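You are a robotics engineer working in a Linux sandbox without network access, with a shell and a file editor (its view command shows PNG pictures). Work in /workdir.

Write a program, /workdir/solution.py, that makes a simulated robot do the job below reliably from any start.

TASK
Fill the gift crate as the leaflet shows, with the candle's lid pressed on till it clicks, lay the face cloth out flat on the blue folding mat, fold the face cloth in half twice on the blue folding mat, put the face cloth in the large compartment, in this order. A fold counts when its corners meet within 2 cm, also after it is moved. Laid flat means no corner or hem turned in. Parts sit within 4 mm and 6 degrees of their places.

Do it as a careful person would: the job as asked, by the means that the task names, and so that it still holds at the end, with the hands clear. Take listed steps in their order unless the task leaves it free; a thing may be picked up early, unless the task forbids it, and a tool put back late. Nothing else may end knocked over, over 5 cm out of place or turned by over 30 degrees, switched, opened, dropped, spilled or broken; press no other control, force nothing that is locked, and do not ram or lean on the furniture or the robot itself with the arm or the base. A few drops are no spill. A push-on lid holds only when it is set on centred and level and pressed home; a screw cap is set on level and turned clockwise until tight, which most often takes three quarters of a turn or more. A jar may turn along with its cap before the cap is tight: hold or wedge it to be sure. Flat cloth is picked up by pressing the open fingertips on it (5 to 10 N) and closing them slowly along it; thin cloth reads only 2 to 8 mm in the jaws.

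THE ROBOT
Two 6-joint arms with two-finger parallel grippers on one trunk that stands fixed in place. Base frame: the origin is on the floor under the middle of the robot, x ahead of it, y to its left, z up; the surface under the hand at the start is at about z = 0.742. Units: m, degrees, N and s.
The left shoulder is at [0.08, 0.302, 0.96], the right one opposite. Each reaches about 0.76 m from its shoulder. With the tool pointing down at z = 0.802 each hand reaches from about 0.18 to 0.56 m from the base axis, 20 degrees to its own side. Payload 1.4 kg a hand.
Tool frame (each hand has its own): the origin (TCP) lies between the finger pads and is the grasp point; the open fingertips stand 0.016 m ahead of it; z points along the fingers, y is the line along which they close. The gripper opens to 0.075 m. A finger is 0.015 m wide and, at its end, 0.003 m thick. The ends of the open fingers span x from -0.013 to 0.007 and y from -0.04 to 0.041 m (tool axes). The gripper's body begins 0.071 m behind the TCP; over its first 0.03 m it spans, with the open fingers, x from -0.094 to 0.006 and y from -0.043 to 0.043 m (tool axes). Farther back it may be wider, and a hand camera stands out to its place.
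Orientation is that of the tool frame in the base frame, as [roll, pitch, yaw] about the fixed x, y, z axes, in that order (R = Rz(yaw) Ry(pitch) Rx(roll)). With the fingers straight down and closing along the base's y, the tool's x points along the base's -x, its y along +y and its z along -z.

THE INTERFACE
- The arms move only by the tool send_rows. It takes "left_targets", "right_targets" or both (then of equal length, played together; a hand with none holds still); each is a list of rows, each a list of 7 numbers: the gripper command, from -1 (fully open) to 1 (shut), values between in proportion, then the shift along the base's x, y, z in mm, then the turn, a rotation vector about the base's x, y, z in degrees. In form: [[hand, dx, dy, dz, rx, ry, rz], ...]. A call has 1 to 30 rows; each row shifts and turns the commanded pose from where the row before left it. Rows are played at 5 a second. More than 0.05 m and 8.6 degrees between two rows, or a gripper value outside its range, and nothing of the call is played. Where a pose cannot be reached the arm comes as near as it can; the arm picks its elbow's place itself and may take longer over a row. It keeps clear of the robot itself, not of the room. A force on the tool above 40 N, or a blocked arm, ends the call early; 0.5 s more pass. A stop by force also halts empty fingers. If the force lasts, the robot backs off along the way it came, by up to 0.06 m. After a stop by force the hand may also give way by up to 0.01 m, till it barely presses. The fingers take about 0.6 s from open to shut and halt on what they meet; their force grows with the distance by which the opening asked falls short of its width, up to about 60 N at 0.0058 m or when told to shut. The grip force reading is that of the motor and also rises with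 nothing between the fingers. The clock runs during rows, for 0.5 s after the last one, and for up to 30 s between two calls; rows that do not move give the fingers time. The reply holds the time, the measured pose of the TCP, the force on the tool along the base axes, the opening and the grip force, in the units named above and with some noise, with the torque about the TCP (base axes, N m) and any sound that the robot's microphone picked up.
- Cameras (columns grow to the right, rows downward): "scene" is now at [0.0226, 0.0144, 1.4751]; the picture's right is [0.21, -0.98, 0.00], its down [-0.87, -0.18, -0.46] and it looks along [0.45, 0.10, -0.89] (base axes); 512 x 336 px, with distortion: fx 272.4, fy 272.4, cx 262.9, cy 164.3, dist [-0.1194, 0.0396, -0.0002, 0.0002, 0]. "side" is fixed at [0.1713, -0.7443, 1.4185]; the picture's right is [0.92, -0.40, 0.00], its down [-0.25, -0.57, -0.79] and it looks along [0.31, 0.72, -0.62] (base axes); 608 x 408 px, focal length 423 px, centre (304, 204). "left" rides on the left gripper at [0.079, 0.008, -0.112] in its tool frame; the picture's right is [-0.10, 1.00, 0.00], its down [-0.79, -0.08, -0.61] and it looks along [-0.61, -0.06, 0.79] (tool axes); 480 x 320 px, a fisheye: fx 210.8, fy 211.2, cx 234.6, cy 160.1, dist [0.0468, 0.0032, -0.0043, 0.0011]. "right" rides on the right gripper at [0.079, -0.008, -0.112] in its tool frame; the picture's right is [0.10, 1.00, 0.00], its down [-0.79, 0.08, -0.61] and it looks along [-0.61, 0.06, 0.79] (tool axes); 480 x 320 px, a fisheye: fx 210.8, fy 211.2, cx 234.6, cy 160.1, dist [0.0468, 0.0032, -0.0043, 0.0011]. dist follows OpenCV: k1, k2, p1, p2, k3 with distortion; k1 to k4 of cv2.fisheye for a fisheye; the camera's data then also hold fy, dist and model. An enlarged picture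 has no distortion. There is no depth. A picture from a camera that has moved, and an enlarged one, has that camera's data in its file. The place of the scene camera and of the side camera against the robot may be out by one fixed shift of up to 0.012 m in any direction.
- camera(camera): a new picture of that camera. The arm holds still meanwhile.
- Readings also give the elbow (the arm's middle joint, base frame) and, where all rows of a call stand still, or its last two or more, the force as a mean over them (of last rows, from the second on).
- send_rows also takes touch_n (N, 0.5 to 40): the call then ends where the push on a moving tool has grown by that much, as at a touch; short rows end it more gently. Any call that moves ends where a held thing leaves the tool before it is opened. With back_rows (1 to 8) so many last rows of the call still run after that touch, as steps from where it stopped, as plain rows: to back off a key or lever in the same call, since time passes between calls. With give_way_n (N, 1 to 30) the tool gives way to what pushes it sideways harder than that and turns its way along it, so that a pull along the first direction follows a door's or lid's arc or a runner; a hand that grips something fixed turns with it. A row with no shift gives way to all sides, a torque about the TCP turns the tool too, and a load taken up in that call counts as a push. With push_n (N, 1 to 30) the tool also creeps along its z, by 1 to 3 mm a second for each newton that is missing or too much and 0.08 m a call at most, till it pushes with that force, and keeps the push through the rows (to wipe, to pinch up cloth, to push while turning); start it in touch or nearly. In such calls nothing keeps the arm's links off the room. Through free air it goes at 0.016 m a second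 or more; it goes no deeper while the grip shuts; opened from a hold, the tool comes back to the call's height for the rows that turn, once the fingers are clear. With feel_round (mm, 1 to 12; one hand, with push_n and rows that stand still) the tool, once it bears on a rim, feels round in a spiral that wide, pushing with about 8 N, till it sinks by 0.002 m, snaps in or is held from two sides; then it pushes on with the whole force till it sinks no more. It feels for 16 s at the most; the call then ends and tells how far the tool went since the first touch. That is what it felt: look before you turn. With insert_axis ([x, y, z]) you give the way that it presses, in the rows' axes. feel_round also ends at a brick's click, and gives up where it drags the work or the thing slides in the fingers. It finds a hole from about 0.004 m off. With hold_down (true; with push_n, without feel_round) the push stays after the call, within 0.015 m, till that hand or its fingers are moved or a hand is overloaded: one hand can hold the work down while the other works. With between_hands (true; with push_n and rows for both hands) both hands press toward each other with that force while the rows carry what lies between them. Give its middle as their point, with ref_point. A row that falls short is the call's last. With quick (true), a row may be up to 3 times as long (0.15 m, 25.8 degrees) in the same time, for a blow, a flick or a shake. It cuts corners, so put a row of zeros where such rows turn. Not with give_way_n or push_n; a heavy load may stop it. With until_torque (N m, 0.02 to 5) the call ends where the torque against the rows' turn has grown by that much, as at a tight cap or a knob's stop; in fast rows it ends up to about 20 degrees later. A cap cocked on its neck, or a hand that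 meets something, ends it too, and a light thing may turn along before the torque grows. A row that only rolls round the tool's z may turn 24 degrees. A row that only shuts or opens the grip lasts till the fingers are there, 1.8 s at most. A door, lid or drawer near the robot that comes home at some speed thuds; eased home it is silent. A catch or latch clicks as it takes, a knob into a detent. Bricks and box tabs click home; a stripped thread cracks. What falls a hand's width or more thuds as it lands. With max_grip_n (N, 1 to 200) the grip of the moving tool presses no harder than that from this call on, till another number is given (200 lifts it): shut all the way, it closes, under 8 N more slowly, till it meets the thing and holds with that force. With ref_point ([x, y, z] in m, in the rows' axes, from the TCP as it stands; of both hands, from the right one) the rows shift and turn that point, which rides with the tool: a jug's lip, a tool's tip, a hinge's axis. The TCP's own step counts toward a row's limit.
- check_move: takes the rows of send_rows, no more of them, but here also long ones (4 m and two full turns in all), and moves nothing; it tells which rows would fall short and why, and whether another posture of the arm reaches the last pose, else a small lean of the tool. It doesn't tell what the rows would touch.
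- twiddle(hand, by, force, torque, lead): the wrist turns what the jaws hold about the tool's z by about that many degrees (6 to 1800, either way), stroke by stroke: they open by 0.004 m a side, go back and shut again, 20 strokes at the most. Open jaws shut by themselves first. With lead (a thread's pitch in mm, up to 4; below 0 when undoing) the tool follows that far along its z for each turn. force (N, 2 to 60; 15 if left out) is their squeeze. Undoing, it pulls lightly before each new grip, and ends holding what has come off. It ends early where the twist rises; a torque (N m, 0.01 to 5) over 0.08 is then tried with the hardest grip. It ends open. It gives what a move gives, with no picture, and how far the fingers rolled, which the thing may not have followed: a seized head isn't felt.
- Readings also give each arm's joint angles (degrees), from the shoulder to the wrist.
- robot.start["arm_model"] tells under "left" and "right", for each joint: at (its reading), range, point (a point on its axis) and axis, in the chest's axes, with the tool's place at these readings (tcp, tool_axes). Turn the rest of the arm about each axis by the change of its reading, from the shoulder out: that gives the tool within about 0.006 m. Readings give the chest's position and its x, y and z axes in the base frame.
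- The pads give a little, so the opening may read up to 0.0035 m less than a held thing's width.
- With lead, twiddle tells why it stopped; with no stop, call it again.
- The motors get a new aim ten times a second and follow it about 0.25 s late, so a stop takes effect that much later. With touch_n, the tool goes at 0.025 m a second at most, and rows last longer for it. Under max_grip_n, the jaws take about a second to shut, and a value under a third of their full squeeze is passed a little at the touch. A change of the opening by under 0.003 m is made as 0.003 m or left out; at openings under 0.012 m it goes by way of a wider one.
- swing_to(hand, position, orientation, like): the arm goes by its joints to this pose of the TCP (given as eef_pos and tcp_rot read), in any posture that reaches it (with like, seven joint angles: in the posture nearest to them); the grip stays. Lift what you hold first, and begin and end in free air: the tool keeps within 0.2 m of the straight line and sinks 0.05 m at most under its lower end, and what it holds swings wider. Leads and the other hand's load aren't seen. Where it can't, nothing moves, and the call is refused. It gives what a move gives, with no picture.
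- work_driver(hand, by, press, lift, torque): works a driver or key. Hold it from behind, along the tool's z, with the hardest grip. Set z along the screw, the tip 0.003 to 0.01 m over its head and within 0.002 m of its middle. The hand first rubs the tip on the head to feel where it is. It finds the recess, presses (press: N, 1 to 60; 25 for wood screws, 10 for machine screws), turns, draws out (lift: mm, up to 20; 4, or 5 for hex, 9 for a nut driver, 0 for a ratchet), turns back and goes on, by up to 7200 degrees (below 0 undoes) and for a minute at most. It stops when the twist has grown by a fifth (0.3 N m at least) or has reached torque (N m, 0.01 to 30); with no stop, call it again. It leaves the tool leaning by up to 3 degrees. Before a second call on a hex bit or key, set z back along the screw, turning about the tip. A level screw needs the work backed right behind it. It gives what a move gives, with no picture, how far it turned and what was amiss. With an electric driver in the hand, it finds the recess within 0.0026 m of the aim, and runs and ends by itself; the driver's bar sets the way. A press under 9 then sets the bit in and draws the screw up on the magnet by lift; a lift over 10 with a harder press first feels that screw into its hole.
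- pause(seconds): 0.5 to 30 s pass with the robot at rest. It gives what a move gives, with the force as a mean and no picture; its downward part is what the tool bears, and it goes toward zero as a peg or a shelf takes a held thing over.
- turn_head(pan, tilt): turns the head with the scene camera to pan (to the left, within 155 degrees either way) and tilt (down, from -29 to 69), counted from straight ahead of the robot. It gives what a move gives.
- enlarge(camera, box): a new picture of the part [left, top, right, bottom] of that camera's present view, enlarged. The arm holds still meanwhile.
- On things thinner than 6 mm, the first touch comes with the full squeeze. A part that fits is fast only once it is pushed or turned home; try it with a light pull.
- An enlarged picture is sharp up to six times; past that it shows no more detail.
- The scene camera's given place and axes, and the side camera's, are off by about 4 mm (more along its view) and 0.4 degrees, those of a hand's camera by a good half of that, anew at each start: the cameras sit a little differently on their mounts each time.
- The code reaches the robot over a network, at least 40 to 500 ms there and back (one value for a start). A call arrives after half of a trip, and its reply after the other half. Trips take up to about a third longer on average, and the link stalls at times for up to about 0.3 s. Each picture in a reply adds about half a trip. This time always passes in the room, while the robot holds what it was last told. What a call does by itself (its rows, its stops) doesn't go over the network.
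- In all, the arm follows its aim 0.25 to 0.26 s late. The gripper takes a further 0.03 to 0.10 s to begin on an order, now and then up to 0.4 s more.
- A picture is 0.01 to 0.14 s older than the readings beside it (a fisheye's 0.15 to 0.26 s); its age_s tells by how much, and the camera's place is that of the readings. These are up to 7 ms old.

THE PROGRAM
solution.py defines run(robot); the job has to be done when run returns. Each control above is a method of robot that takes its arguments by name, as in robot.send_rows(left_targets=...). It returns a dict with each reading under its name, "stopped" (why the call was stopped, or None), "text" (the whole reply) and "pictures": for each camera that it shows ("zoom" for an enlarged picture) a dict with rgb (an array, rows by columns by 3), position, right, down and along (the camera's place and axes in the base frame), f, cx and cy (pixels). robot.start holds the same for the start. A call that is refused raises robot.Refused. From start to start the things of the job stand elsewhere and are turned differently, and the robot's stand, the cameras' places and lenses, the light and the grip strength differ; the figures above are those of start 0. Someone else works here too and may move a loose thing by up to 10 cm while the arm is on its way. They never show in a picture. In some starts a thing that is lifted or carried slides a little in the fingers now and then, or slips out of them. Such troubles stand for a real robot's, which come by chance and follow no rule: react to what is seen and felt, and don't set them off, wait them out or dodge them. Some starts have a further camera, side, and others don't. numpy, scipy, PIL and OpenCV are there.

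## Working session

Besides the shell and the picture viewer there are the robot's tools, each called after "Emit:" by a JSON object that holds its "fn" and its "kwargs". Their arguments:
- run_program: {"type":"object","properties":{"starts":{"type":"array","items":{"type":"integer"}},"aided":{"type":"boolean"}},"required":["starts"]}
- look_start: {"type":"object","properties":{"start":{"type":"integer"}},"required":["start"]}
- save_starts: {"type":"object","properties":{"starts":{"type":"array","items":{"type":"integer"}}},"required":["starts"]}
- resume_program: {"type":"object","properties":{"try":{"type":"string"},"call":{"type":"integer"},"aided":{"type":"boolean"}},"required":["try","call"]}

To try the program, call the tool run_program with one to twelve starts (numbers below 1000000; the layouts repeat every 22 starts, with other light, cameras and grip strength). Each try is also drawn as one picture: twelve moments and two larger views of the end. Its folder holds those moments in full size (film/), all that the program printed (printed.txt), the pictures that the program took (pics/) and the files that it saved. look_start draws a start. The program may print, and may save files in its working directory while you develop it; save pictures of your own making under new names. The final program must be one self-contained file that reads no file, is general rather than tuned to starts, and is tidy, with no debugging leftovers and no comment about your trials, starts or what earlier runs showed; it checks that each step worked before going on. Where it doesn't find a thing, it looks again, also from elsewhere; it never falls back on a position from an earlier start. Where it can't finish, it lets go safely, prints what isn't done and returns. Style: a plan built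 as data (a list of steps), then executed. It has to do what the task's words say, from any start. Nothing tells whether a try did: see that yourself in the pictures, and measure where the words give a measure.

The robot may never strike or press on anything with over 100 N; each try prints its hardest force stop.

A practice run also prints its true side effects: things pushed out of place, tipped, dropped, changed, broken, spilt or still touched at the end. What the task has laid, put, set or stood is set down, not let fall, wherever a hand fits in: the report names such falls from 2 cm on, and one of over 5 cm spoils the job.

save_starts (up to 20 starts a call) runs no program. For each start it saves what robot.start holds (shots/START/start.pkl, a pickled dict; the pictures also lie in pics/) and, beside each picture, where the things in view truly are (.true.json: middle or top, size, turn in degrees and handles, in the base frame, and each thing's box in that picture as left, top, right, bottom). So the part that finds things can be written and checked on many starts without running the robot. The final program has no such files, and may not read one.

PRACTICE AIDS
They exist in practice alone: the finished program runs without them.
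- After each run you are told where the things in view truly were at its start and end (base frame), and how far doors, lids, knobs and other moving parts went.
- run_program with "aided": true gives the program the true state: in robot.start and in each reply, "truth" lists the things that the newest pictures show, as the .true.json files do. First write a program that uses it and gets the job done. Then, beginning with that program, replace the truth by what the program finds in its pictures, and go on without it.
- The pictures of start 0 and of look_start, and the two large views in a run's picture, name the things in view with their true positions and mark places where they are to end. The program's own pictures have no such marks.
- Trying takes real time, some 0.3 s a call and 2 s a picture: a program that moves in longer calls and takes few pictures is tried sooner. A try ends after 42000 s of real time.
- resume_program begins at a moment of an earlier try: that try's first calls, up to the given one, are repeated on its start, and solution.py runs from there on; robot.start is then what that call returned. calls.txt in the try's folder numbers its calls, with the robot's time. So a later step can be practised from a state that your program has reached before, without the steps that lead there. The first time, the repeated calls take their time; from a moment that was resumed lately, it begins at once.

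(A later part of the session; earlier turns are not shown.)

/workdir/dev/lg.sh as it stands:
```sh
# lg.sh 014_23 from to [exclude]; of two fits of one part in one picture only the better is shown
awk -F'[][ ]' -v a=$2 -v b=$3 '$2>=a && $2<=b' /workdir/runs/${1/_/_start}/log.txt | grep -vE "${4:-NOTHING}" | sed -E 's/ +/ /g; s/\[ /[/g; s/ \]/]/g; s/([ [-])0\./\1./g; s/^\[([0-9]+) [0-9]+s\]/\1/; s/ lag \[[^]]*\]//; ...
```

View /workdir/view/a.png

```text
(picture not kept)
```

```bash
cd /workdir/dev; bash lg.sh 030_358 347 520 'crate|CHECK|FIND|travel|CLOTH (pin|lin|rel|car)|released|carried|by_' | cut -c1-128; cat seq.py | head -3; python seq.py 030 5 358:340
```

```text
347 CLOTH look [[-142, 146, 3], [-151, -130, 4], [121, -140, 3], [124, 125, 10]] top 10 open .99
347 quad [[-140, 145], [-149, -129], [124, -138], [128, 126]] area 1.00 corners [(128, 126, .4), (-139, 145, .1), (-149, -129, .
347 PERFORM l 1.3 [-116, 118] 138/-5/-5 > [94, 115, 12] -124/14/32 | r 1.5 [-122, -105] -144/-5/2 > [94, -123, 12] 125/14/32
349 shift [-2, -1]
350 shift [-3, 2]
355 pinched l o 2.6 F [-1 2 5] tip [-123, 123, 4] | r o 2.9 F [-4 -2 8] tip [-131, -109, 4]
370 CLOTH look [[131, 136, 6], [109, -138, 5], [-160, -118, 10], [-138, 152, 3]] top 10 open 1.0
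370 quad [[-137, 152], [-156, -119], [112, -136], [133, 135]] area 1.00 corners [(133, 135, .0), (-136, 152, 1.0), (-156, -119, 
370 FOLD 1
370 PERFORM l 2.2 [119, 123] 50/-8/40 > [-135, 146, 15] -28/20/2 | r 1.9 [100, -121] -57/-8/32 > [-149, -101, 15] 31/29/10
372 shift [1, 1]
373 shift [2, 2]
375 pinched l o 2.4 F [4 1 2] tip [128, 128, 4] | r o 2.6 F [-1 -1 1] tip [109, -122, 4]
382 shift [11, -6]
383 shift [10, 0]
384 lined l o 1.7 F [-1 2 1] tip [-121, 140, 19] | r o 2.4 F [  1] tip [-139, -101, 16]
395 CLOTH look [[-142, 147, 7], [-165, -106, 14], [-152, -123, 7], [-127, 150, 3]] top 22 open .51
395 quad [[-139, 149], [-151, -122], [-27, -135], [2, 146]] area .51 corners [(2, 146, .0), (-139, 149, .2), (-27, -135, .1)]
395 fold_error 13.1
395 FOLD 2
395 PERFORM l .4 [-108, -101] -101/-14/17 > [-73, 131, 22] -96/39/17
397 shift [0, -2]
399 pinched l o 4.1 F [ -1 2] tip [-108, -112, 8]
404 shift [-2, -8]
405 lined l o 4.1 F [-2 -1 1] tip [-76, 125, 24]
413 CLOTH look [[-143, 142, 4], [-131, 151, 8], [-115, 141, 21], [-128, 144, 3]] top 40 open .27
413 quad [[-143, 142], [-150, 23], [-12, 5], [13, 134]] area .27 corners [(13, 134, .0), (-150, 24, 2.6), (-10, 8, 1.9)]
413 fold_error 31.9
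413 PERFORM r .8 [-64, 107] 95/0/47 > [-79, -117, 22] 86/29/25
415 shift [10, 14]
417 pinched r o 8.3 F [-2 -2 8] tip [-56, 114, 18]
428 CLOTH look [[-152, 92, 5], [-173, -178, 9], [-148, -182, 3], [-137, 95, 3]] top 17 open .52
428 quad [[-150, 93], [-171, -178], [-25, -186], [-8, 88]] area .52 corners [(-8, 88, .3), (-150, 93, .1), (-171, -177, .7), (-2
428 fold_error 14.3
428 PERFORM l NO@0
428 PRINT Could not fold the face cloth in half again: there is no way to take the face cloth as it lies
428 FREE_HANDS
429 SPREAD
432 CLOTH look [[-152, 92, 5], [-173, -178, 9], [-148, -182, 3], [-137, 95, 3]] top 17 open .52
432 quad [[-149, 93], [-170, -178], [-23, -186], [-7, 88]] area .52 corners [(-7, 88, .3), (-149, 93, .1), (-170, -178, .6), (-2
432 PERFORM l 1.2 [-125, 66] 140/0/2 > [94, 115, 12] -124/14/32 | r 1.5 [-143, -155] -147/0/2 > [94, -123, 12] 125/14/32
434 shift [-8, -3]
435 shift [-2, 2]
438 ! send_rows None ['right hand out of reach, approached as far as the arm can: row 1 (row 1: the arm would meet the other arm
439 pinched l o 7.8 F [- - 10] tip [-119, 65, 5] | r o 6.5 F [-1 - 9] tip [-137, -154, 5]
442 ! send_rows None ['right hand out of reach, approached as far as the arm can: row 1 (row 1: the arm would meet the other arm
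444 ! send_rows stopped in row 1 (left hand): the arm was blocked (arm near the other arm); the commanded pose is now the measur
444 PRINT face cloth: out of reach
445 grip {'left': (0.046, .0462, .1), 'right': (0.046, .0462, .0)}
452 CLOTH look [[-156, 93, 3], [-165, -178, 8], [-138, -179, 2], [-138, 90, 3]] top 16 open .52
452 quad [[-154, 93], [-163, -177], [-16, -182], [-12, 90]] area .52 corners [(-12, 90, .1), (-154, 93, .0), (-162, -178, .0), (
452 PERFORM l 3.7 [-126, 67] 169/0/10 > [89, 118, 12] -154/14/40 | r 1.5 [-137, -152] -145/0/2 > [94, -123, 12] 125/14/32
454 shift [-3, -5]
455 shift [-4, 2]
459 ! send_rows stopped in row 4 (left hand): the held thing left the tool; the commanded pose is now the measured one []
460 grip {'left': (0.0, .007, 31.4), 'right': (0.0, .0048, 49.9)}
460 pinched l o 7.0 F [1 - 5] tip [-118, 67, 7] | r o 4.8 F [  4] tip [-129, -148, 7]
477 CLOTH look [[201, 112, 1], [120, -140, 3], [78, -121, 10], [138, 133, 17]] top 19 open .58
477 quad [[51, 157], [-24, -108], [123, -138], [200, 112]] area .57 corners [(200, 111, .1), (51, 158, 1.2), (-24, -107, .3), (1
477 PERFORM l 2.6 [74, 127] 144/-5/-5 > [90, 116, 12] -139/14/32 | r 1.5 [7, -90] -157/-5/10 > [94, -123, 12] 125/14/32
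479 shift [-5, -3]
480 shift [-10, 4]
484 pinched l o 7.5 F [-4 2 10] tip [69, 131, 4] | r o 6.5 F [-5 -3 9] tip [-7, -89, 4]
499 CLOTH look [[-25, 145, 3], [-42, -130, 10], [15, -120, 3], [99, 141, 3]] top 29 open .62
499 quad [[-23, 145], [-39, -129], [123, -138], [158, 136]] area .64 corners [(158, 135, .1), (-22, 146, .2), (-39, -129, .5), (
499 PERFORM l .7 [129, 115] 43/-5/40 > [106, 115, 11] 55/0/32 | r 1.3 [102, -109] -64/-5/32 > [106, -123, 11] -44/0/32
501 shift [4, -3]
502 shift [3, 3]
504 pinched l o 3.9 F [4 1 2] tip [145, 111, 6] | r o 6.5 F [5  4] tip [118, -108, 5]
519 CLOTH look [[-64, 115, 3], [-44, -156, 10], [16, -136, 3], [27, 139, 3]] top 22 open .63
519 quad [[-62, 115], [-42, -156], [127, -140], [125, 129]] area .65 corners [(125, 129, .0), (30, 140, 2.2), (-62, 115, .0), (-
519 PERFORM l 1.2 [-36, 91] 146/-5/2 > [94, 115, 12] -124/14/32 | r 1.8 [-18, -129] -138/-5/-12 > [94, -123, 12] 125/14/32
"""seq.py RUN cols start:from ...: head looks in a row"""
from looks import *
Ls=cached([sys.argv[1]]); ims=[]; cols=int(sys.argv[2])
```

View /workdir/view/a.png

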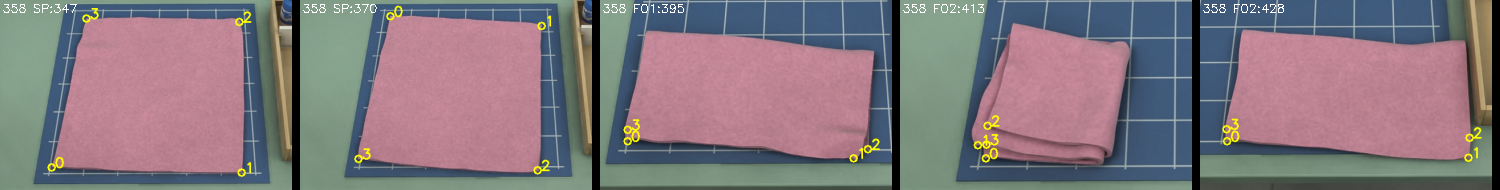

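```bash
cd /workdir && ls && wc src/*.py
```

```text
dev
pics
runs
shots
solution.py
src
src_014
src_015
src_016
src_017
src_018
src_019
src_020
src_021
src_022
src_023
src_024
src_029
src_030
start0
view
   211    881   7479 src/a_geom.py
   242   1245  10634 src/b_view.py
   308   2074  16039 src/c_parts.py
   248   1286  11874 src/d_rig.py
   278   2030  14468 src/e_plan.py
   166    948   8420 src/f_bench.py
   334   2098  18289 src/g_crate.py
   115    828   6800 src/h_outline.py
   492   3097  25526 src/i_cloth.py
    50    244   2039 src/j_main.py
  2444  14731 121568 total
```

```bash
cd /workdir && cat src/i_cloth.py
```

```text
# ---------------------------------------------------------------- handling the cloth

HOVER = 0.07
PINCH_FORCE = 8
RELEASE_WIDTH = 0.046
TURNS = (0, -15, 15, -30, 30, -45, 45)
FOLD_ERRORS = {2: 0.02, 4: 0.02}

# the arc of a fold of so many layers: share of the way, and height
ARCS = {1: ((0.05, 0.03), (0.22, 0.07), (0.5, 0.087), (0.72, 0.064), (0.86, 0.042), (0.95, 0.026), (1, 0.014)),
        2: ((0.05, 0.03), (0.21, 0.08), (0.47, 0.105), (0.68, 0.095), (0.85, 0.075), (0.936, 0.056), (0.976, 0.038), (1, 0.021))}


@dataclass
class Nip:
    """A pinch: where the outer finger meets the cloth's edge, the way into the cloth, and how much of it is gathered.

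    The inner finger stays on its spot, the anchor, while the outer one pushes the edge up into a ridge against it.
    """
    edge: np.ndarray
    inward: np.ndarray
    bite: float
    layers: int = 1

    def __post_init__(self):
        self.thickness = self.layers * CLOTH_THICKNESS
        self.width = self.bite + max(0.008, self.thickness)
        self.anchor = at_height(self.edge + self.bite * self.inward, MAT_Z)
        self.facing = bearing(-self.inward)
        self.lean = -np.degrees(np.arcsin(self.thickness / self.width))
        self.station = Station(self.anchor - self.width / 2 * self.inward, self.facing, self.lean, (9, 0), self.width)
        self.closing = self.inward * (self.width / 2 - self.thickness)
        self.least = {1: 0.001, 2: 0.0032, 4: 0.0069}[self.layers]
        self.exact = self.layers < 4

    def stroke(self, points, facing, lean, give=45, haste=1.0):
        """Stations from this pinch through the points, turning on the way to the facing and the lean."""
        way = np.cumsum(norm(np.diff([self.anchor] + points, axis=0)))
        return [self.station] + [Station(point, self.facing + min(1, 2 * share) * wrap(facing - self.facing),
                                         self.lean + min(1, haste * share) * (lean - self.lean), (30 / self.layers, give))
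                                 for point, share in zip(points, way / way[-1])]


class Ridge(Nip):
    """A pinch with both fingers on the cloth, which meet at the anchor and raise a ridge in its upper layers."""

    def __post_init__(self):
        super().__post_init__()
        self.width, self.lean, self.closing, self.exact = 0.032 + self.thickness, 0.0, 0 * UP, False
        self.anchor = at_height(self.anchor, self.edge[2] - CLOTH_THICKNESS / 2)
        self.station = Station(self.anchor, self.facing, 0.0, (9, 0), self.width)


def corner_nip(corner, turn, bite=0.036, kind=Nip, layers=1):
    """A pinch on the corner that closes along its diagonal, or turned from that by up to 45 degrees."""
    hem = about(UP, 135 * np.sign(turn)) @ corner.outward
    return kind(corner.point + bite * abs(turn) / 81 * hem, about(UP, turn) @ -corner.outward, bite * (1 - abs(turn) / 270), layers)


def side_nip(outline, hand, distance, bite, layers, kind=Nip):
    """A pinch on the left or right edge of the folded cloth, at that distance from its far end."""
    quad = outline.quad()
    far = quad["far", hand].point
    along = unit(far - quad["near", hand].point)
    return kind(outline.nearest(far - distance * along), SIDE[hand] * np.cross(along, UP), bite, layers)


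def folding(nip, onto, lean, lead, drag=0 * UP):
    """Stations that carry the pinched edge over in an arc and lay it on the one opposite, with a lead for what springs back.

    The whole cloth may first be dragged some way.
    """
    arc = ((0, 0.012),) * bool(drag.any()) + ARCS[nip.layers]
    points = [nip.anchor + drag + share * (onto.anchor + lead - nip.anchor) + height * UP for share, height in arc]
    return nip.stroke(points, bearing(onto.inward), lean, 30, 1.4)


@dataclass
class Stroke:
    """What one hand does with the cloth: its pinch, the same pinch where the edge is to lie, and its poses on the way there.

    After that it opens and draws off. The cloth comes along by the drag before it is folded.
    """
    cost: float
    arm: Arm
    nip: Nip
    onto: Nip
    poses: list
    after: list
    drag: np.ndarray

    def shift(self, offset):
        self.poses, self.after = ([pose.shifted(offset) for pose in poses] for poses in (self.poses, self.after))


def feasible(strokes):
    return max((stroke.cost for stroke in strokes), default=np.inf) < np.inf


def cheapest(strokes):
    """The cheapest of the strokes, or the first that is easy."""
    best = None
    for stroke in strokes:
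        best = stroke if best is None or stroke.cost < best.cost else best
        if best.cost < 1.2:
            break
    return best


def hand_gap(strokes):
    """How near the two hands come to each other, as the robot reckons it."""
    left, right = (stack([s.arm.chain.forward(s.arm.joints_for(pose)[0]) for pose in s.poses])(HAND_BALLS[s.arm.hand][0]) for s in strokes)
    return (norm(left[:, :, None] - right[:, None]) - HAND_BALLS["left"][1][:, None] - HAND_BALLS["right"][1]).min()


def both_hands(stroke):
    """Of the strokes that each hand can make with its pinch turned this way or that, the cheapest two that leave room."""
    stroke = cache(stroke)
    best = [cheapest(stroke(hand, turn) for turn in TURNS[:5]) for hand in HANDS]
    if not feasible(best) or hand_gap(best) > 0.037:
        return best
    pairs = filter(feasible, product(*([stroke(hand, turn) for turn in TURNS] for hand in HANDS)))
    return next((pair for pair in sorted(pairs, key=lambda pair: pair[0].cost + pair[1].cost) if hand_gap(pair) > 0.045), [])


class Folder:
    """Spreads, folds and stows the face cloth."""

    def __init__(self, bench):
        self.bench, self.rig, self.arms = bench, bench.rig, bench.arms
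        self.crate = bench.parts["crate"]
        self.outline = None

    def spread(self):
        self.look(1)
        for _ in range(3):
            if self.lies_in(2):
                self.rework(self.by_top_corners())
        for _ in range(4):
            if self.lay_out():
                return
            self.shake_out()
        raise Failed("the face cloth does not come out flat")

    def lay_out(self):
        """Lays the cloth out by the ends of a hem for as long as that opens it; returns whether it has come out flat."""
        for _ in range(6):
            if self.lies_in(1) and feasible(self.first_fold()):
                return True
            strokes = [] if self.is_stowed() or self.lies_in(4) else self.by_two_corners()
            if not feasible(strokes) or self.rework(strokes) and len(strokes) == 2 and self.outline.openness < 0.6:
                break
        return self.lies_in(1)

    def shake_out(self):
        """Opens a cloth that shows no hem.

        Trailed by a corner, it ends in the opposite one. Laid down by these two, it makes a triangle with the others at its tip.
        """
        for kind in (Ridge, Nip, Nip):
            if self.outline.longest_way()[1] < 1.2 * CLOTH_SIDE:
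                self.rework(self.by_one_corner(kind))
        if self.outline.longest_way()[1] > 1.1 * CLOTH_SIDE and self.rework(self.by_diagonal()):
            self.rework(self.by_two_corners() or self.by_tip())

    def rework(self, strokes):
        """Carries the strokes out if there is a way, and looks again; returns whether they went through."""
        done = feasible(strokes) and self.perform(strokes)
        self.look(1)
        return done

    def fold(self, layers):
        """Folds the cloth, which lies in so many layers, in half."""
        for _ in range(4):
            self.perform(self.first_fold() if layers == 1 else self.second_fold(), onto_itself=True)
            self.look(2 * layers)
            if self.is_folded(2 * layers):
                return
            if self.lies_in(4):
                self.perform(self.by_top_half())
                self.look(2)
            if not self.is_folded(layers):
                break
        raise Failed("the corners of the face cloth do not meet")

    def stow(self):
        for _ in range(4):
            self.perform(self.stowing())
            self.look(4)
            if self.is_stowed() and self.outline.fold_error(4) < 0.023:
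                return
            if not self.lies_in(4):
                break
        raise Failed("the face cloth does not lie folded in the large compartment")

    def look(self, layers):
        """Takes the cloth's outline from the head, with the hands out of the way."""
        self.bench.fixtures["heap"].pose = None
        self.bench.find(self.crate)
        z = MAT_Z + layers * CLOTH_THICKNESS / 2
        for pan in (0, 35, -35):
            try:
                view = self.rig.turn_head(pan, HEAD_TILT) if pan else self.rig.look("scene")
                places = view.on_plane(np.dstack(np.indices(view.size[::-1])[::-1]), z)
                rough = Outline(view, z, view.mask("cloth") & (norm(places - self.bench.mat.p) < 0.75))
                self.outline = Outline(self.rig.look("scene", rough.points, 0.03), z)
                return
            except Failed:
                continue
            finally:
                if pan:
                    self.rig.turn_head(0, HEAD_TILT)
        raise Failed("the face cloth is not to be seen")

    def lies_in(self, layers):
        """Whether the cloth lies on the mat in so many flat layers."""
        outline, corners = self.outline, self.outline.quad().values()
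        beyond = (np.abs(self.bench.mat.local(outline.points)[:, :2]) - MAT_HALF).max()
        if layers == 1:
            return (outline.measures(1, 1, 0.022) and beyond < 0.003 and max(corner.flaw for corner in corners) < 2.5
                    and outline.top().openness > outline.openness - 0.06)
        return beyond < 0.05 and (outline.measures(0.5, 1, 0.024) if layers == 2 else outline.measures(0.52, 0.52, 0.03))

    def is_folded(self, layers):
        return self.lies_in(layers) and (layers == 1 or self.outline.fold_error(layers) < FOLD_ERRORS[layers])

    def is_stowed(self):
        beyond = np.abs(self.crate.pose.local(self.outline.points)[:, :2] - COMPARTMENT[:2]).max()
        return beyond < 0.115 and 0.17 < self.outline.openness < 0.33

    def by_two_corners(self):
        """The strokes that lay the cloth out by two corners, or first bring one of these within reach."""
        for corners, over in self.hems()[:3]:
            strokes = both_hands(partial(self.laying, corners, over, ()))
            if not strokes:
                continue
            worst = max(strokes, key=lambda stroke: stroke.cost)
            side, base, corner = SIDE[worst.arm.hand], worst.arm.chain.base, corners[worst.arm.hand]
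            x = np.clip(corner.point[0], 0.3, 0.42)
            spot = np.array([x, base[1] - side * np.sqrt(0.48 ** 2 - (x - base[0]) ** 2), MAT_Z])
            astray = (corner.point - spot)[1] * side < 0.02 and norm(corner.point - spot) > 0.02
            if worst.cost > 2.2 and astray and self.outline.openness < 0.75:
                stroke = self.trailing(corner, [(corner.point + spot) / 2 + 0.02 * UP, spot + 0.007 * UP])
                if stroke.cost < np.inf:
                    return [stroke]
            if worst.cost < np.inf:
                return strokes
        return []

    def by_top_corners(self):
        """The strokes that undo the first fold."""
        quad = self.outline.top().quad()
        return both_hands(partial(self.laying, {hand: quad["near", hand] for hand in HANDS}, True, HANDS))

    def by_top_half(self):
        """The stroke that undoes the second fold."""
        nip = side_nip(self.outline.top(), "left", 0.07, 0.028, 2, Ridge)
        points = [at_height(nip.anchor + share * 0.225 * nip.inward, MAT_Z + height) for share, height in ARCS[2]]
        stations, onto = nip.stroke(points, nip.facing, 30), Nip(points[-1], -nip.inward, 0.0)
        return [min((self.plan(hand, nip, stations, onto) for hand in HANDS), key=lambda stroke: stroke.cost)]

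    def by_one_corner(self, kind):
        """The stroke that hangs the cloth from one corner and trails it from the left toward the crate, as far as it can."""
        outline, mat = self.outline.top() if kind is Ridge else self.outline, self.bench.mat
        corners = sorted(outline.corners, key=lambda corner: min(corner.flaw, 4) - 20 * corner.point @ direction(115))
        last = -0.09 - mat.p[1] / 2
        ways = (list(mat([(-0.05, last + length, 0.37), (-0.05, last + 0.45 * length, 0.13), (-0.05, last, 0.007)]))
                for length in (0.42, 0.25, 0.1))
        strokes = (self.trailing(corner, [at_height(corner.point, MAT_Z + 0.15)] + way, kind) for way in ways for corner in corners[:2])
        return next(([stroke] for stroke in strokes if stroke.cost < np.inf), [])

    def by_diagonal(self):
        """The strokes that lift the cloth by its two ends and lay it down toward the robot."""
        way, length = self.outline.longest_way()

        def stroke(hand, turn):
            side = SIDE[hand]
            nip, y = corner_nip(self.outline.outermost(side * way), turn), 0.05 + side * (length / 2 - 0.036)
            lay = list(self.bench.mat([(0.07, y, 0.24), (0.05, y, 0.17), (-0.06, y, 0.035), (-0.09, y, 0.011)]))
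            return self.plan(hand, nip, nip.stroke([nip.anchor + 0.04 * UP] + lay, 90 * side + turn, 0), cost=abs(turn) / 30)

        return both_hands(stroke)

    def by_tip(self):
        """The strokes that lay the triangle out by the upper corner at its tip and by its right end."""
        corners = {"left": self.outline.top().outermost(EX), "right": self.outline.outermost(-EY)}
        return both_hands(partial(self.laying, corners, False, ["left"]))

    def hems(self):
        """Pairs of sharp corners that may be the ends of one hem, best first.

        Each comes as a corner for each hand, and whether the cloth turns over when it is laid out by them.
        """
        corners, hems = self.outline.corners, []
        for i, first in enumerate(corners):
            between = np.inf
            for second in corners[i + 1:] + corners[:i]:
                flaw, gap = max(first.flaw, second.flaw), second.point - first.point
                if (flaw < min(2.5, between - 0.3) and 0.13 < norm(gap) < 1.07 * CLOTH_SIDE and abs(gap[1]) > 0.08
                        and np.cross(gap, self.outline.middle - first.point)[2] > 0):
                    over = gap[1] < 0
                    # what a fold or a lay has left undone has its free corners at the near end
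                    rank = first.flaw + second.flaw - 3 * abs(gap[1]) + over * (0.4 if self.outline.openness > 0.9 else -0.4)
                    hems.append((rank, dict(zip(HANDS, (first, second) if over else (second, first))), over))
                between = min(between, second.flaw)
        return [hem[1:] for hem in sorted(hems, key=lambda hem: hem[0])]

    def plan(self, hand, nip, stations, onto=None, cost=0.0, drag=0 * UP):
        last, outward = stations[-1], -onto.inward if onto else 0 * UP
        after = [replace(last, point=last.point + off, width=RELEASE_WIDTH) for off in (0, 0.02 * outward + 0.015 * UP)]
        effort, poses = plan_stroke(self.arms[hand], stations + after, self.bench.things())
        return Stroke(cost + effort, self.arms[hand], nip, onto, poses[:len(stations)], poses[len(stations):], drag)

    def laying(self, corners, over, on_top, hand, turn):
        """The stroke that hangs the cloth from a hand's corner over the mat's near edge and draws it to the far one.

        The hands listed in `on_top` take their corner off other layers.
        """
        mat, side = self.bench.mat, SIDE[hand]
        far = CLOTH_SIDE / 2 + 0.002 - 0.012 * over - 0.16 * max(0, mat.p[0] - self.arms["right"].errors[9] - 0.44)
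        place = Corner(mat((far, side * (CLOTH_SIDE / 2 + 0.006) - 0.004, 0)), mat.R @ unit((1, side, 0)), 0)
        nip, end = corner_nip(corners[hand], turn, kind=Ridge if hand in on_top else Nip), corner_nip(place, -turn if over else turn)
        x, y, _ = mat.local(end.anchor)
        lay = list(mat([(-0.13, y, 0.3), (-0.17, y, 0.29), (-0.165, y, 0.25), (-0.11, y, 0.19),
                        (0, y, 0.1), (x - 0.03, y, 0.035), (x, y, CLOTH_THICKNESS + 0.007)]))
        lift = [nip.anchor + 0.04 * UP, at_height(0.6 * nip.anchor + 0.4 * lay[0], MAT_Z + 0.2)]
        return self.plan(hand, nip, nip.stroke(lift + lay, end.facing + 180 * over, 30 * over), end, abs(turn) / 15)

    def trailing(self, corner, points, kind=Nip):
        """The stroke of either hand that lifts the corner and trails it through the points."""
        way = unit(at_height(points[-1] - points[-2], 0))

        def stroke(hand, turn):
            nip = corner_nip(corner, turn, kind=kind)
            facing = nip.facing + np.clip(wrap(bearing(way) + turn - nip.facing), -45, 45)
            return self.plan(hand, nip, nip.stroke([nip.anchor + 0.02 * UP] + points, facing, 0), cost=abs(turn) / 45)

        return cheapest(stroke(hand, turn) for turn in TURNS for hand in HANDS)

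    def first_fold(self):
        """The strokes that lay the far corners on the near ones, after drawing these far enough from the trunk for a hand.

        They aim a little to the left, since the second fold pushes its inner layer out. They stop short if the pinches
        are askew, since the hem then curls under and unrolls when it is let go.
        """
        quad = self.outline.quad()
        lacking = np.clip(TRUNK_X + self.arms["right"].errors[9] + 0.145 - quad["near", "left"].point[0], 0, 0.11)

        def stroke(drag, short, hand, turn):
            nip, onto = corner_nip(quad["far", hand], turn, 0.019), corner_nip(quad["near", hand], -turn, 0.019)
            lead = (short - 0.009 - 0.002 * SIDE[hand], 0.007 + 0.0015 * SIDE[hand], 0)
            return self.plan(hand, nip, folding(nip, onto, 30, lead, drag), onto, abs(turn) / 10, drag)

        for drag in (lacking * EX, lacking / 2 * EX, 0 * EX):
            strokes = both_hands(partial(stroke, drag, 0.0))
            if feasible(strokes) or not drag.any():
                break
        askew = sum(abs(wrap(s.nip.facing - bearing(quad["far", s.arm.hand].outward))) for s in strokes)
        return both_hands(partial(stroke, drag, 0.0005 * min(askew, 30))) if askew > 1 else strokes

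    def second_fold(self):
        """The stroke that lays the right end on the left one. It is the high part of its arc that decides where the crease forms."""
        onto, nip = (side_nip(self.outline, hand, 0.084, 0.025, 2) for hand in HANDS)

        def stroke(hand, tilt):
            arc = folding(nip, onto, 40, (0.005 + 0.004 * SIDE[hand], 0.006, 0))
            stations = [replace(station, tilt=(tilt, 12)) for station in arc]
            return self.plan(hand, nip, stations, onto, ((tilt - 17) / 35) ** 2 + 0.5 * (hand == "right"))

        return [min((stroke(hand, tilt) for hand in HANDS for tilt in (17, 25, 32, 40)), key=lambda stroke: stroke.cost)]

    def stowing(self):
        """The stroke that holds the four corners together, hangs the cloth into the large compartment and draws it flat."""
        crate, corner = self.crate.pose, self.outline.quad()["near", "left"]
        slope = ((-0.05, 0.2), (-0.05, 0.16), (-0.025, 0.105), (0.012, 0.058), (0.034, 0.04), (0.038, 0.027))
        lay = list(crate([COMPARTMENT + (0.004 - out, out, z) for out, z in slope]))

        def stroke(hand, turn):
            nip = corner_nip(corner, turn, 0.052, layers=4)
            lift = [nip.anchor + 0.05 * UP, nip.anchor + 0.2 * UP + 0.08 * nip.inward, at_height((nip.anchor + lay[0]) / 2, MAT_Z + 0.235)]
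            return self.plan(hand, nip, nip.stroke(lift + lay, crate.yaw + 137 + turn, 0, 25), cost=abs(turn) / 5)

        return [cheapest(stroke(hand, turn) for turn in TURNS[:6] for hand in HANDS[::-1])]

    def perform(self, strokes, onto_itself=False):
        """Carries the strokes out as far as they go and leaves the hands clear; returns whether they went through."""
        if not feasible(strokes):
            raise Failed("there is no way to take the face cloth as it lies")
        try:
            self.pinch(strokes)
            self.carry(strokes, onto_itself)
            if onto_itself:
                self.line_up(strokes)
            self.let_go(strokes)
            return True
        except Failed as failure:
            print(f"face cloth: {failure}")
            return False
        finally:
            self.free_hands()

    def pinch(self, strokes):
        """Finds the edge anew from each hand, presses the open fingertips on it and closes them slowly."""
        rig = self.rig
        self.bench.travel({s.arm.hand: s.poses[0].raised(HOVER) for s in strokes},
                          {s.arm.hand: s.nip.width for s in strokes}, ease=4)
        tools = {}
        for s in strokes:
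            rig.come_to_rest(s.arm)
            stretch = self.outline.stretch(s.nip.edge, s.nip.inward, 0.045)
            shift = self.outline.shift_in(rig.look(s.arm.hand), stretch, 0.012 if s.nip.exact else 0.02)
            if shift is None:
                raise Failed("it is no longer where it was")
            tools[s.arm.hand] = s.poses[0].shifted(shift * s.nip.exact)
        self.bear_down(tools)
        shut = {s.arm.hand: s.arm.aim.shifted(s.nip.closing) for s in strokes}
        felt = [np.clip(s.arm.pose(TIP)[2] - s.poses[0](TIP)[2], -0.004, 0.004) for s in strokes]
        if rig.move(shut, rows=6, widths=dict.fromkeys(shut, 0.0), rest=1):
            rig.grip(dict.fromkeys(shut, 0.0))
        if any(s.arm.opening < s.nip.least for s in strokes):
            rig.move({hand: tool.raised(0.005) for hand, tool in tools.items()}, rows=3,
                     widths={s.arm.hand: s.nip.width for s in strokes})
            raise Failed("the jaws did not get hold of it")
        for s, height in zip(strokes, felt):
            s.shift(height * UP)
            s.poses[0] = s.arm.pose.raised(0.005)

    def bear_down(self, tools):
        """Lowers the open fingertips to these poses, and on till they press. An arm is stiffer the nearer its hand is."""
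        arms = {hand: self.arms[hand] for hand in tools}
        idle = {hand: arm.force[2] for hand, arm in arms.items()}
        give = {hand: norm((tools[hand].p - arm.chain.base)[:2]) ** 2 / 300 for hand, arm in arms.items()}
        ways = {hand: [tool.raised(0.015), tool.raised(0.003 + 0.018 * abs(tool.R[2, 1]) - PINCH_FORCE * give[hand])]
                for hand, tool in tools.items()}
        if self.rig.move(ways, 0.1, 2, rest=2, max_grip_n=200):
            raise Failed("a hand was stopped on its way to it")
        for _ in range(4):
            missing = {hand: PINCH_FORCE + idle[hand] - arm.force[2] for hand, arm in arms.items()}
            if max(map(abs, missing.values())) < 2.5:
                break
            self.rig.move({hand: arm.aim.raised(-np.clip(missing[hand] * give[hand], -0.004, 0.006))
                           for hand, arm in arms.items()}, rest=2)

    def carry(self, strokes, onto_itself):
        """Takes the hands through their poses.

        If the cloth slips from one of them, the other still lays it down; a fold that is not nearly done it takes back.
        """
        stopped = self.rig.move({s.arm.hand: s.poses[1:len(s.poses) - 2 * s.nip.layers * onto_itself] for s in strokes}, 0.15, ease=3)
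        if not stopped:
            return
        self.rig.call("pause", seconds=0.5)
        if any(s.arm.opening > 0.001 for s in strokes):
            reached = np.argmin([norm(pose.p - strokes[0].arm.pose.p) for pose in strokes[0].poses[:-1]])
            back = onto_itself and reached < len(strokes[0].poses) - 4
            self.rig.move({s.arm.hand: s.poses[reached::-1] if back else s.poses[reached + 1:] for s in strokes}, 0.15, ease=2)
        raise Failed(stopped)

    def line_up(self, strokes):
        """Lays the corners where the hands now see the lower ones, which the pinch and the carrying have shifted."""
        self.rig.call("pause", seconds=0.5)
        for s in strokes:
            stretch = self.outline.stretch(s.onto.edge, s.onto.inward, 0.028)
            shift = self.outline.shift_in(self.rig.look(s.arm.hand), stretch, 0.024, s.drag)
            if shift is not None:
                s.shift(shift)
        self.rig.move({s.arm.hand: s.poses[-2 * s.nip.layers:] for s in strokes}, 0.08, ease=3)

    def let_go(self, strokes):
        opened, off = ({s.arm.hand: s.after[i] for s in strokes} for i in (0, 1))
        self.rig.move(opened, rows=3, rest=3, widths=dict.fromkeys(opened, RELEASE_WIDTH))
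        self.rig.move({hand: [pose, pose.raised(0.035)] for hand, pose in off.items()}, 0.08)

    def free_hands(self):
        """Lowers what cloth is still held, opens the jaws and lifts the hands clear."""
        rig = self.rig
        holding = {hand: arm.aim.at_height(MAT_Z + 0.07) for hand, arm in self.arms.items()
                   if arm.width == 0 and arm.opening > 0.001 and arm.pose.p[2] > MAT_Z + 0.09}
        if holding:
            rig.move(holding, 0.12)
        shut = {hand: RELEASE_WIDTH for hand, arm in self.arms.items() if arm.width == 0}
        if shut:
            rig.grip(shut)
        low = {hand: arm.aim.at_height(MAT_Z + 0.11) for hand, arm in self.arms.items() if arm.aim.p[2] < MAT_Z + 0.1}
        if len(low) == 2:
            low["left"] = low["left"].shifted(0.05 * EY)
        if low:
            rig.move(low, 0.15)
        for arm in self.arms.values():
            rig.take_bearings(arm)
```

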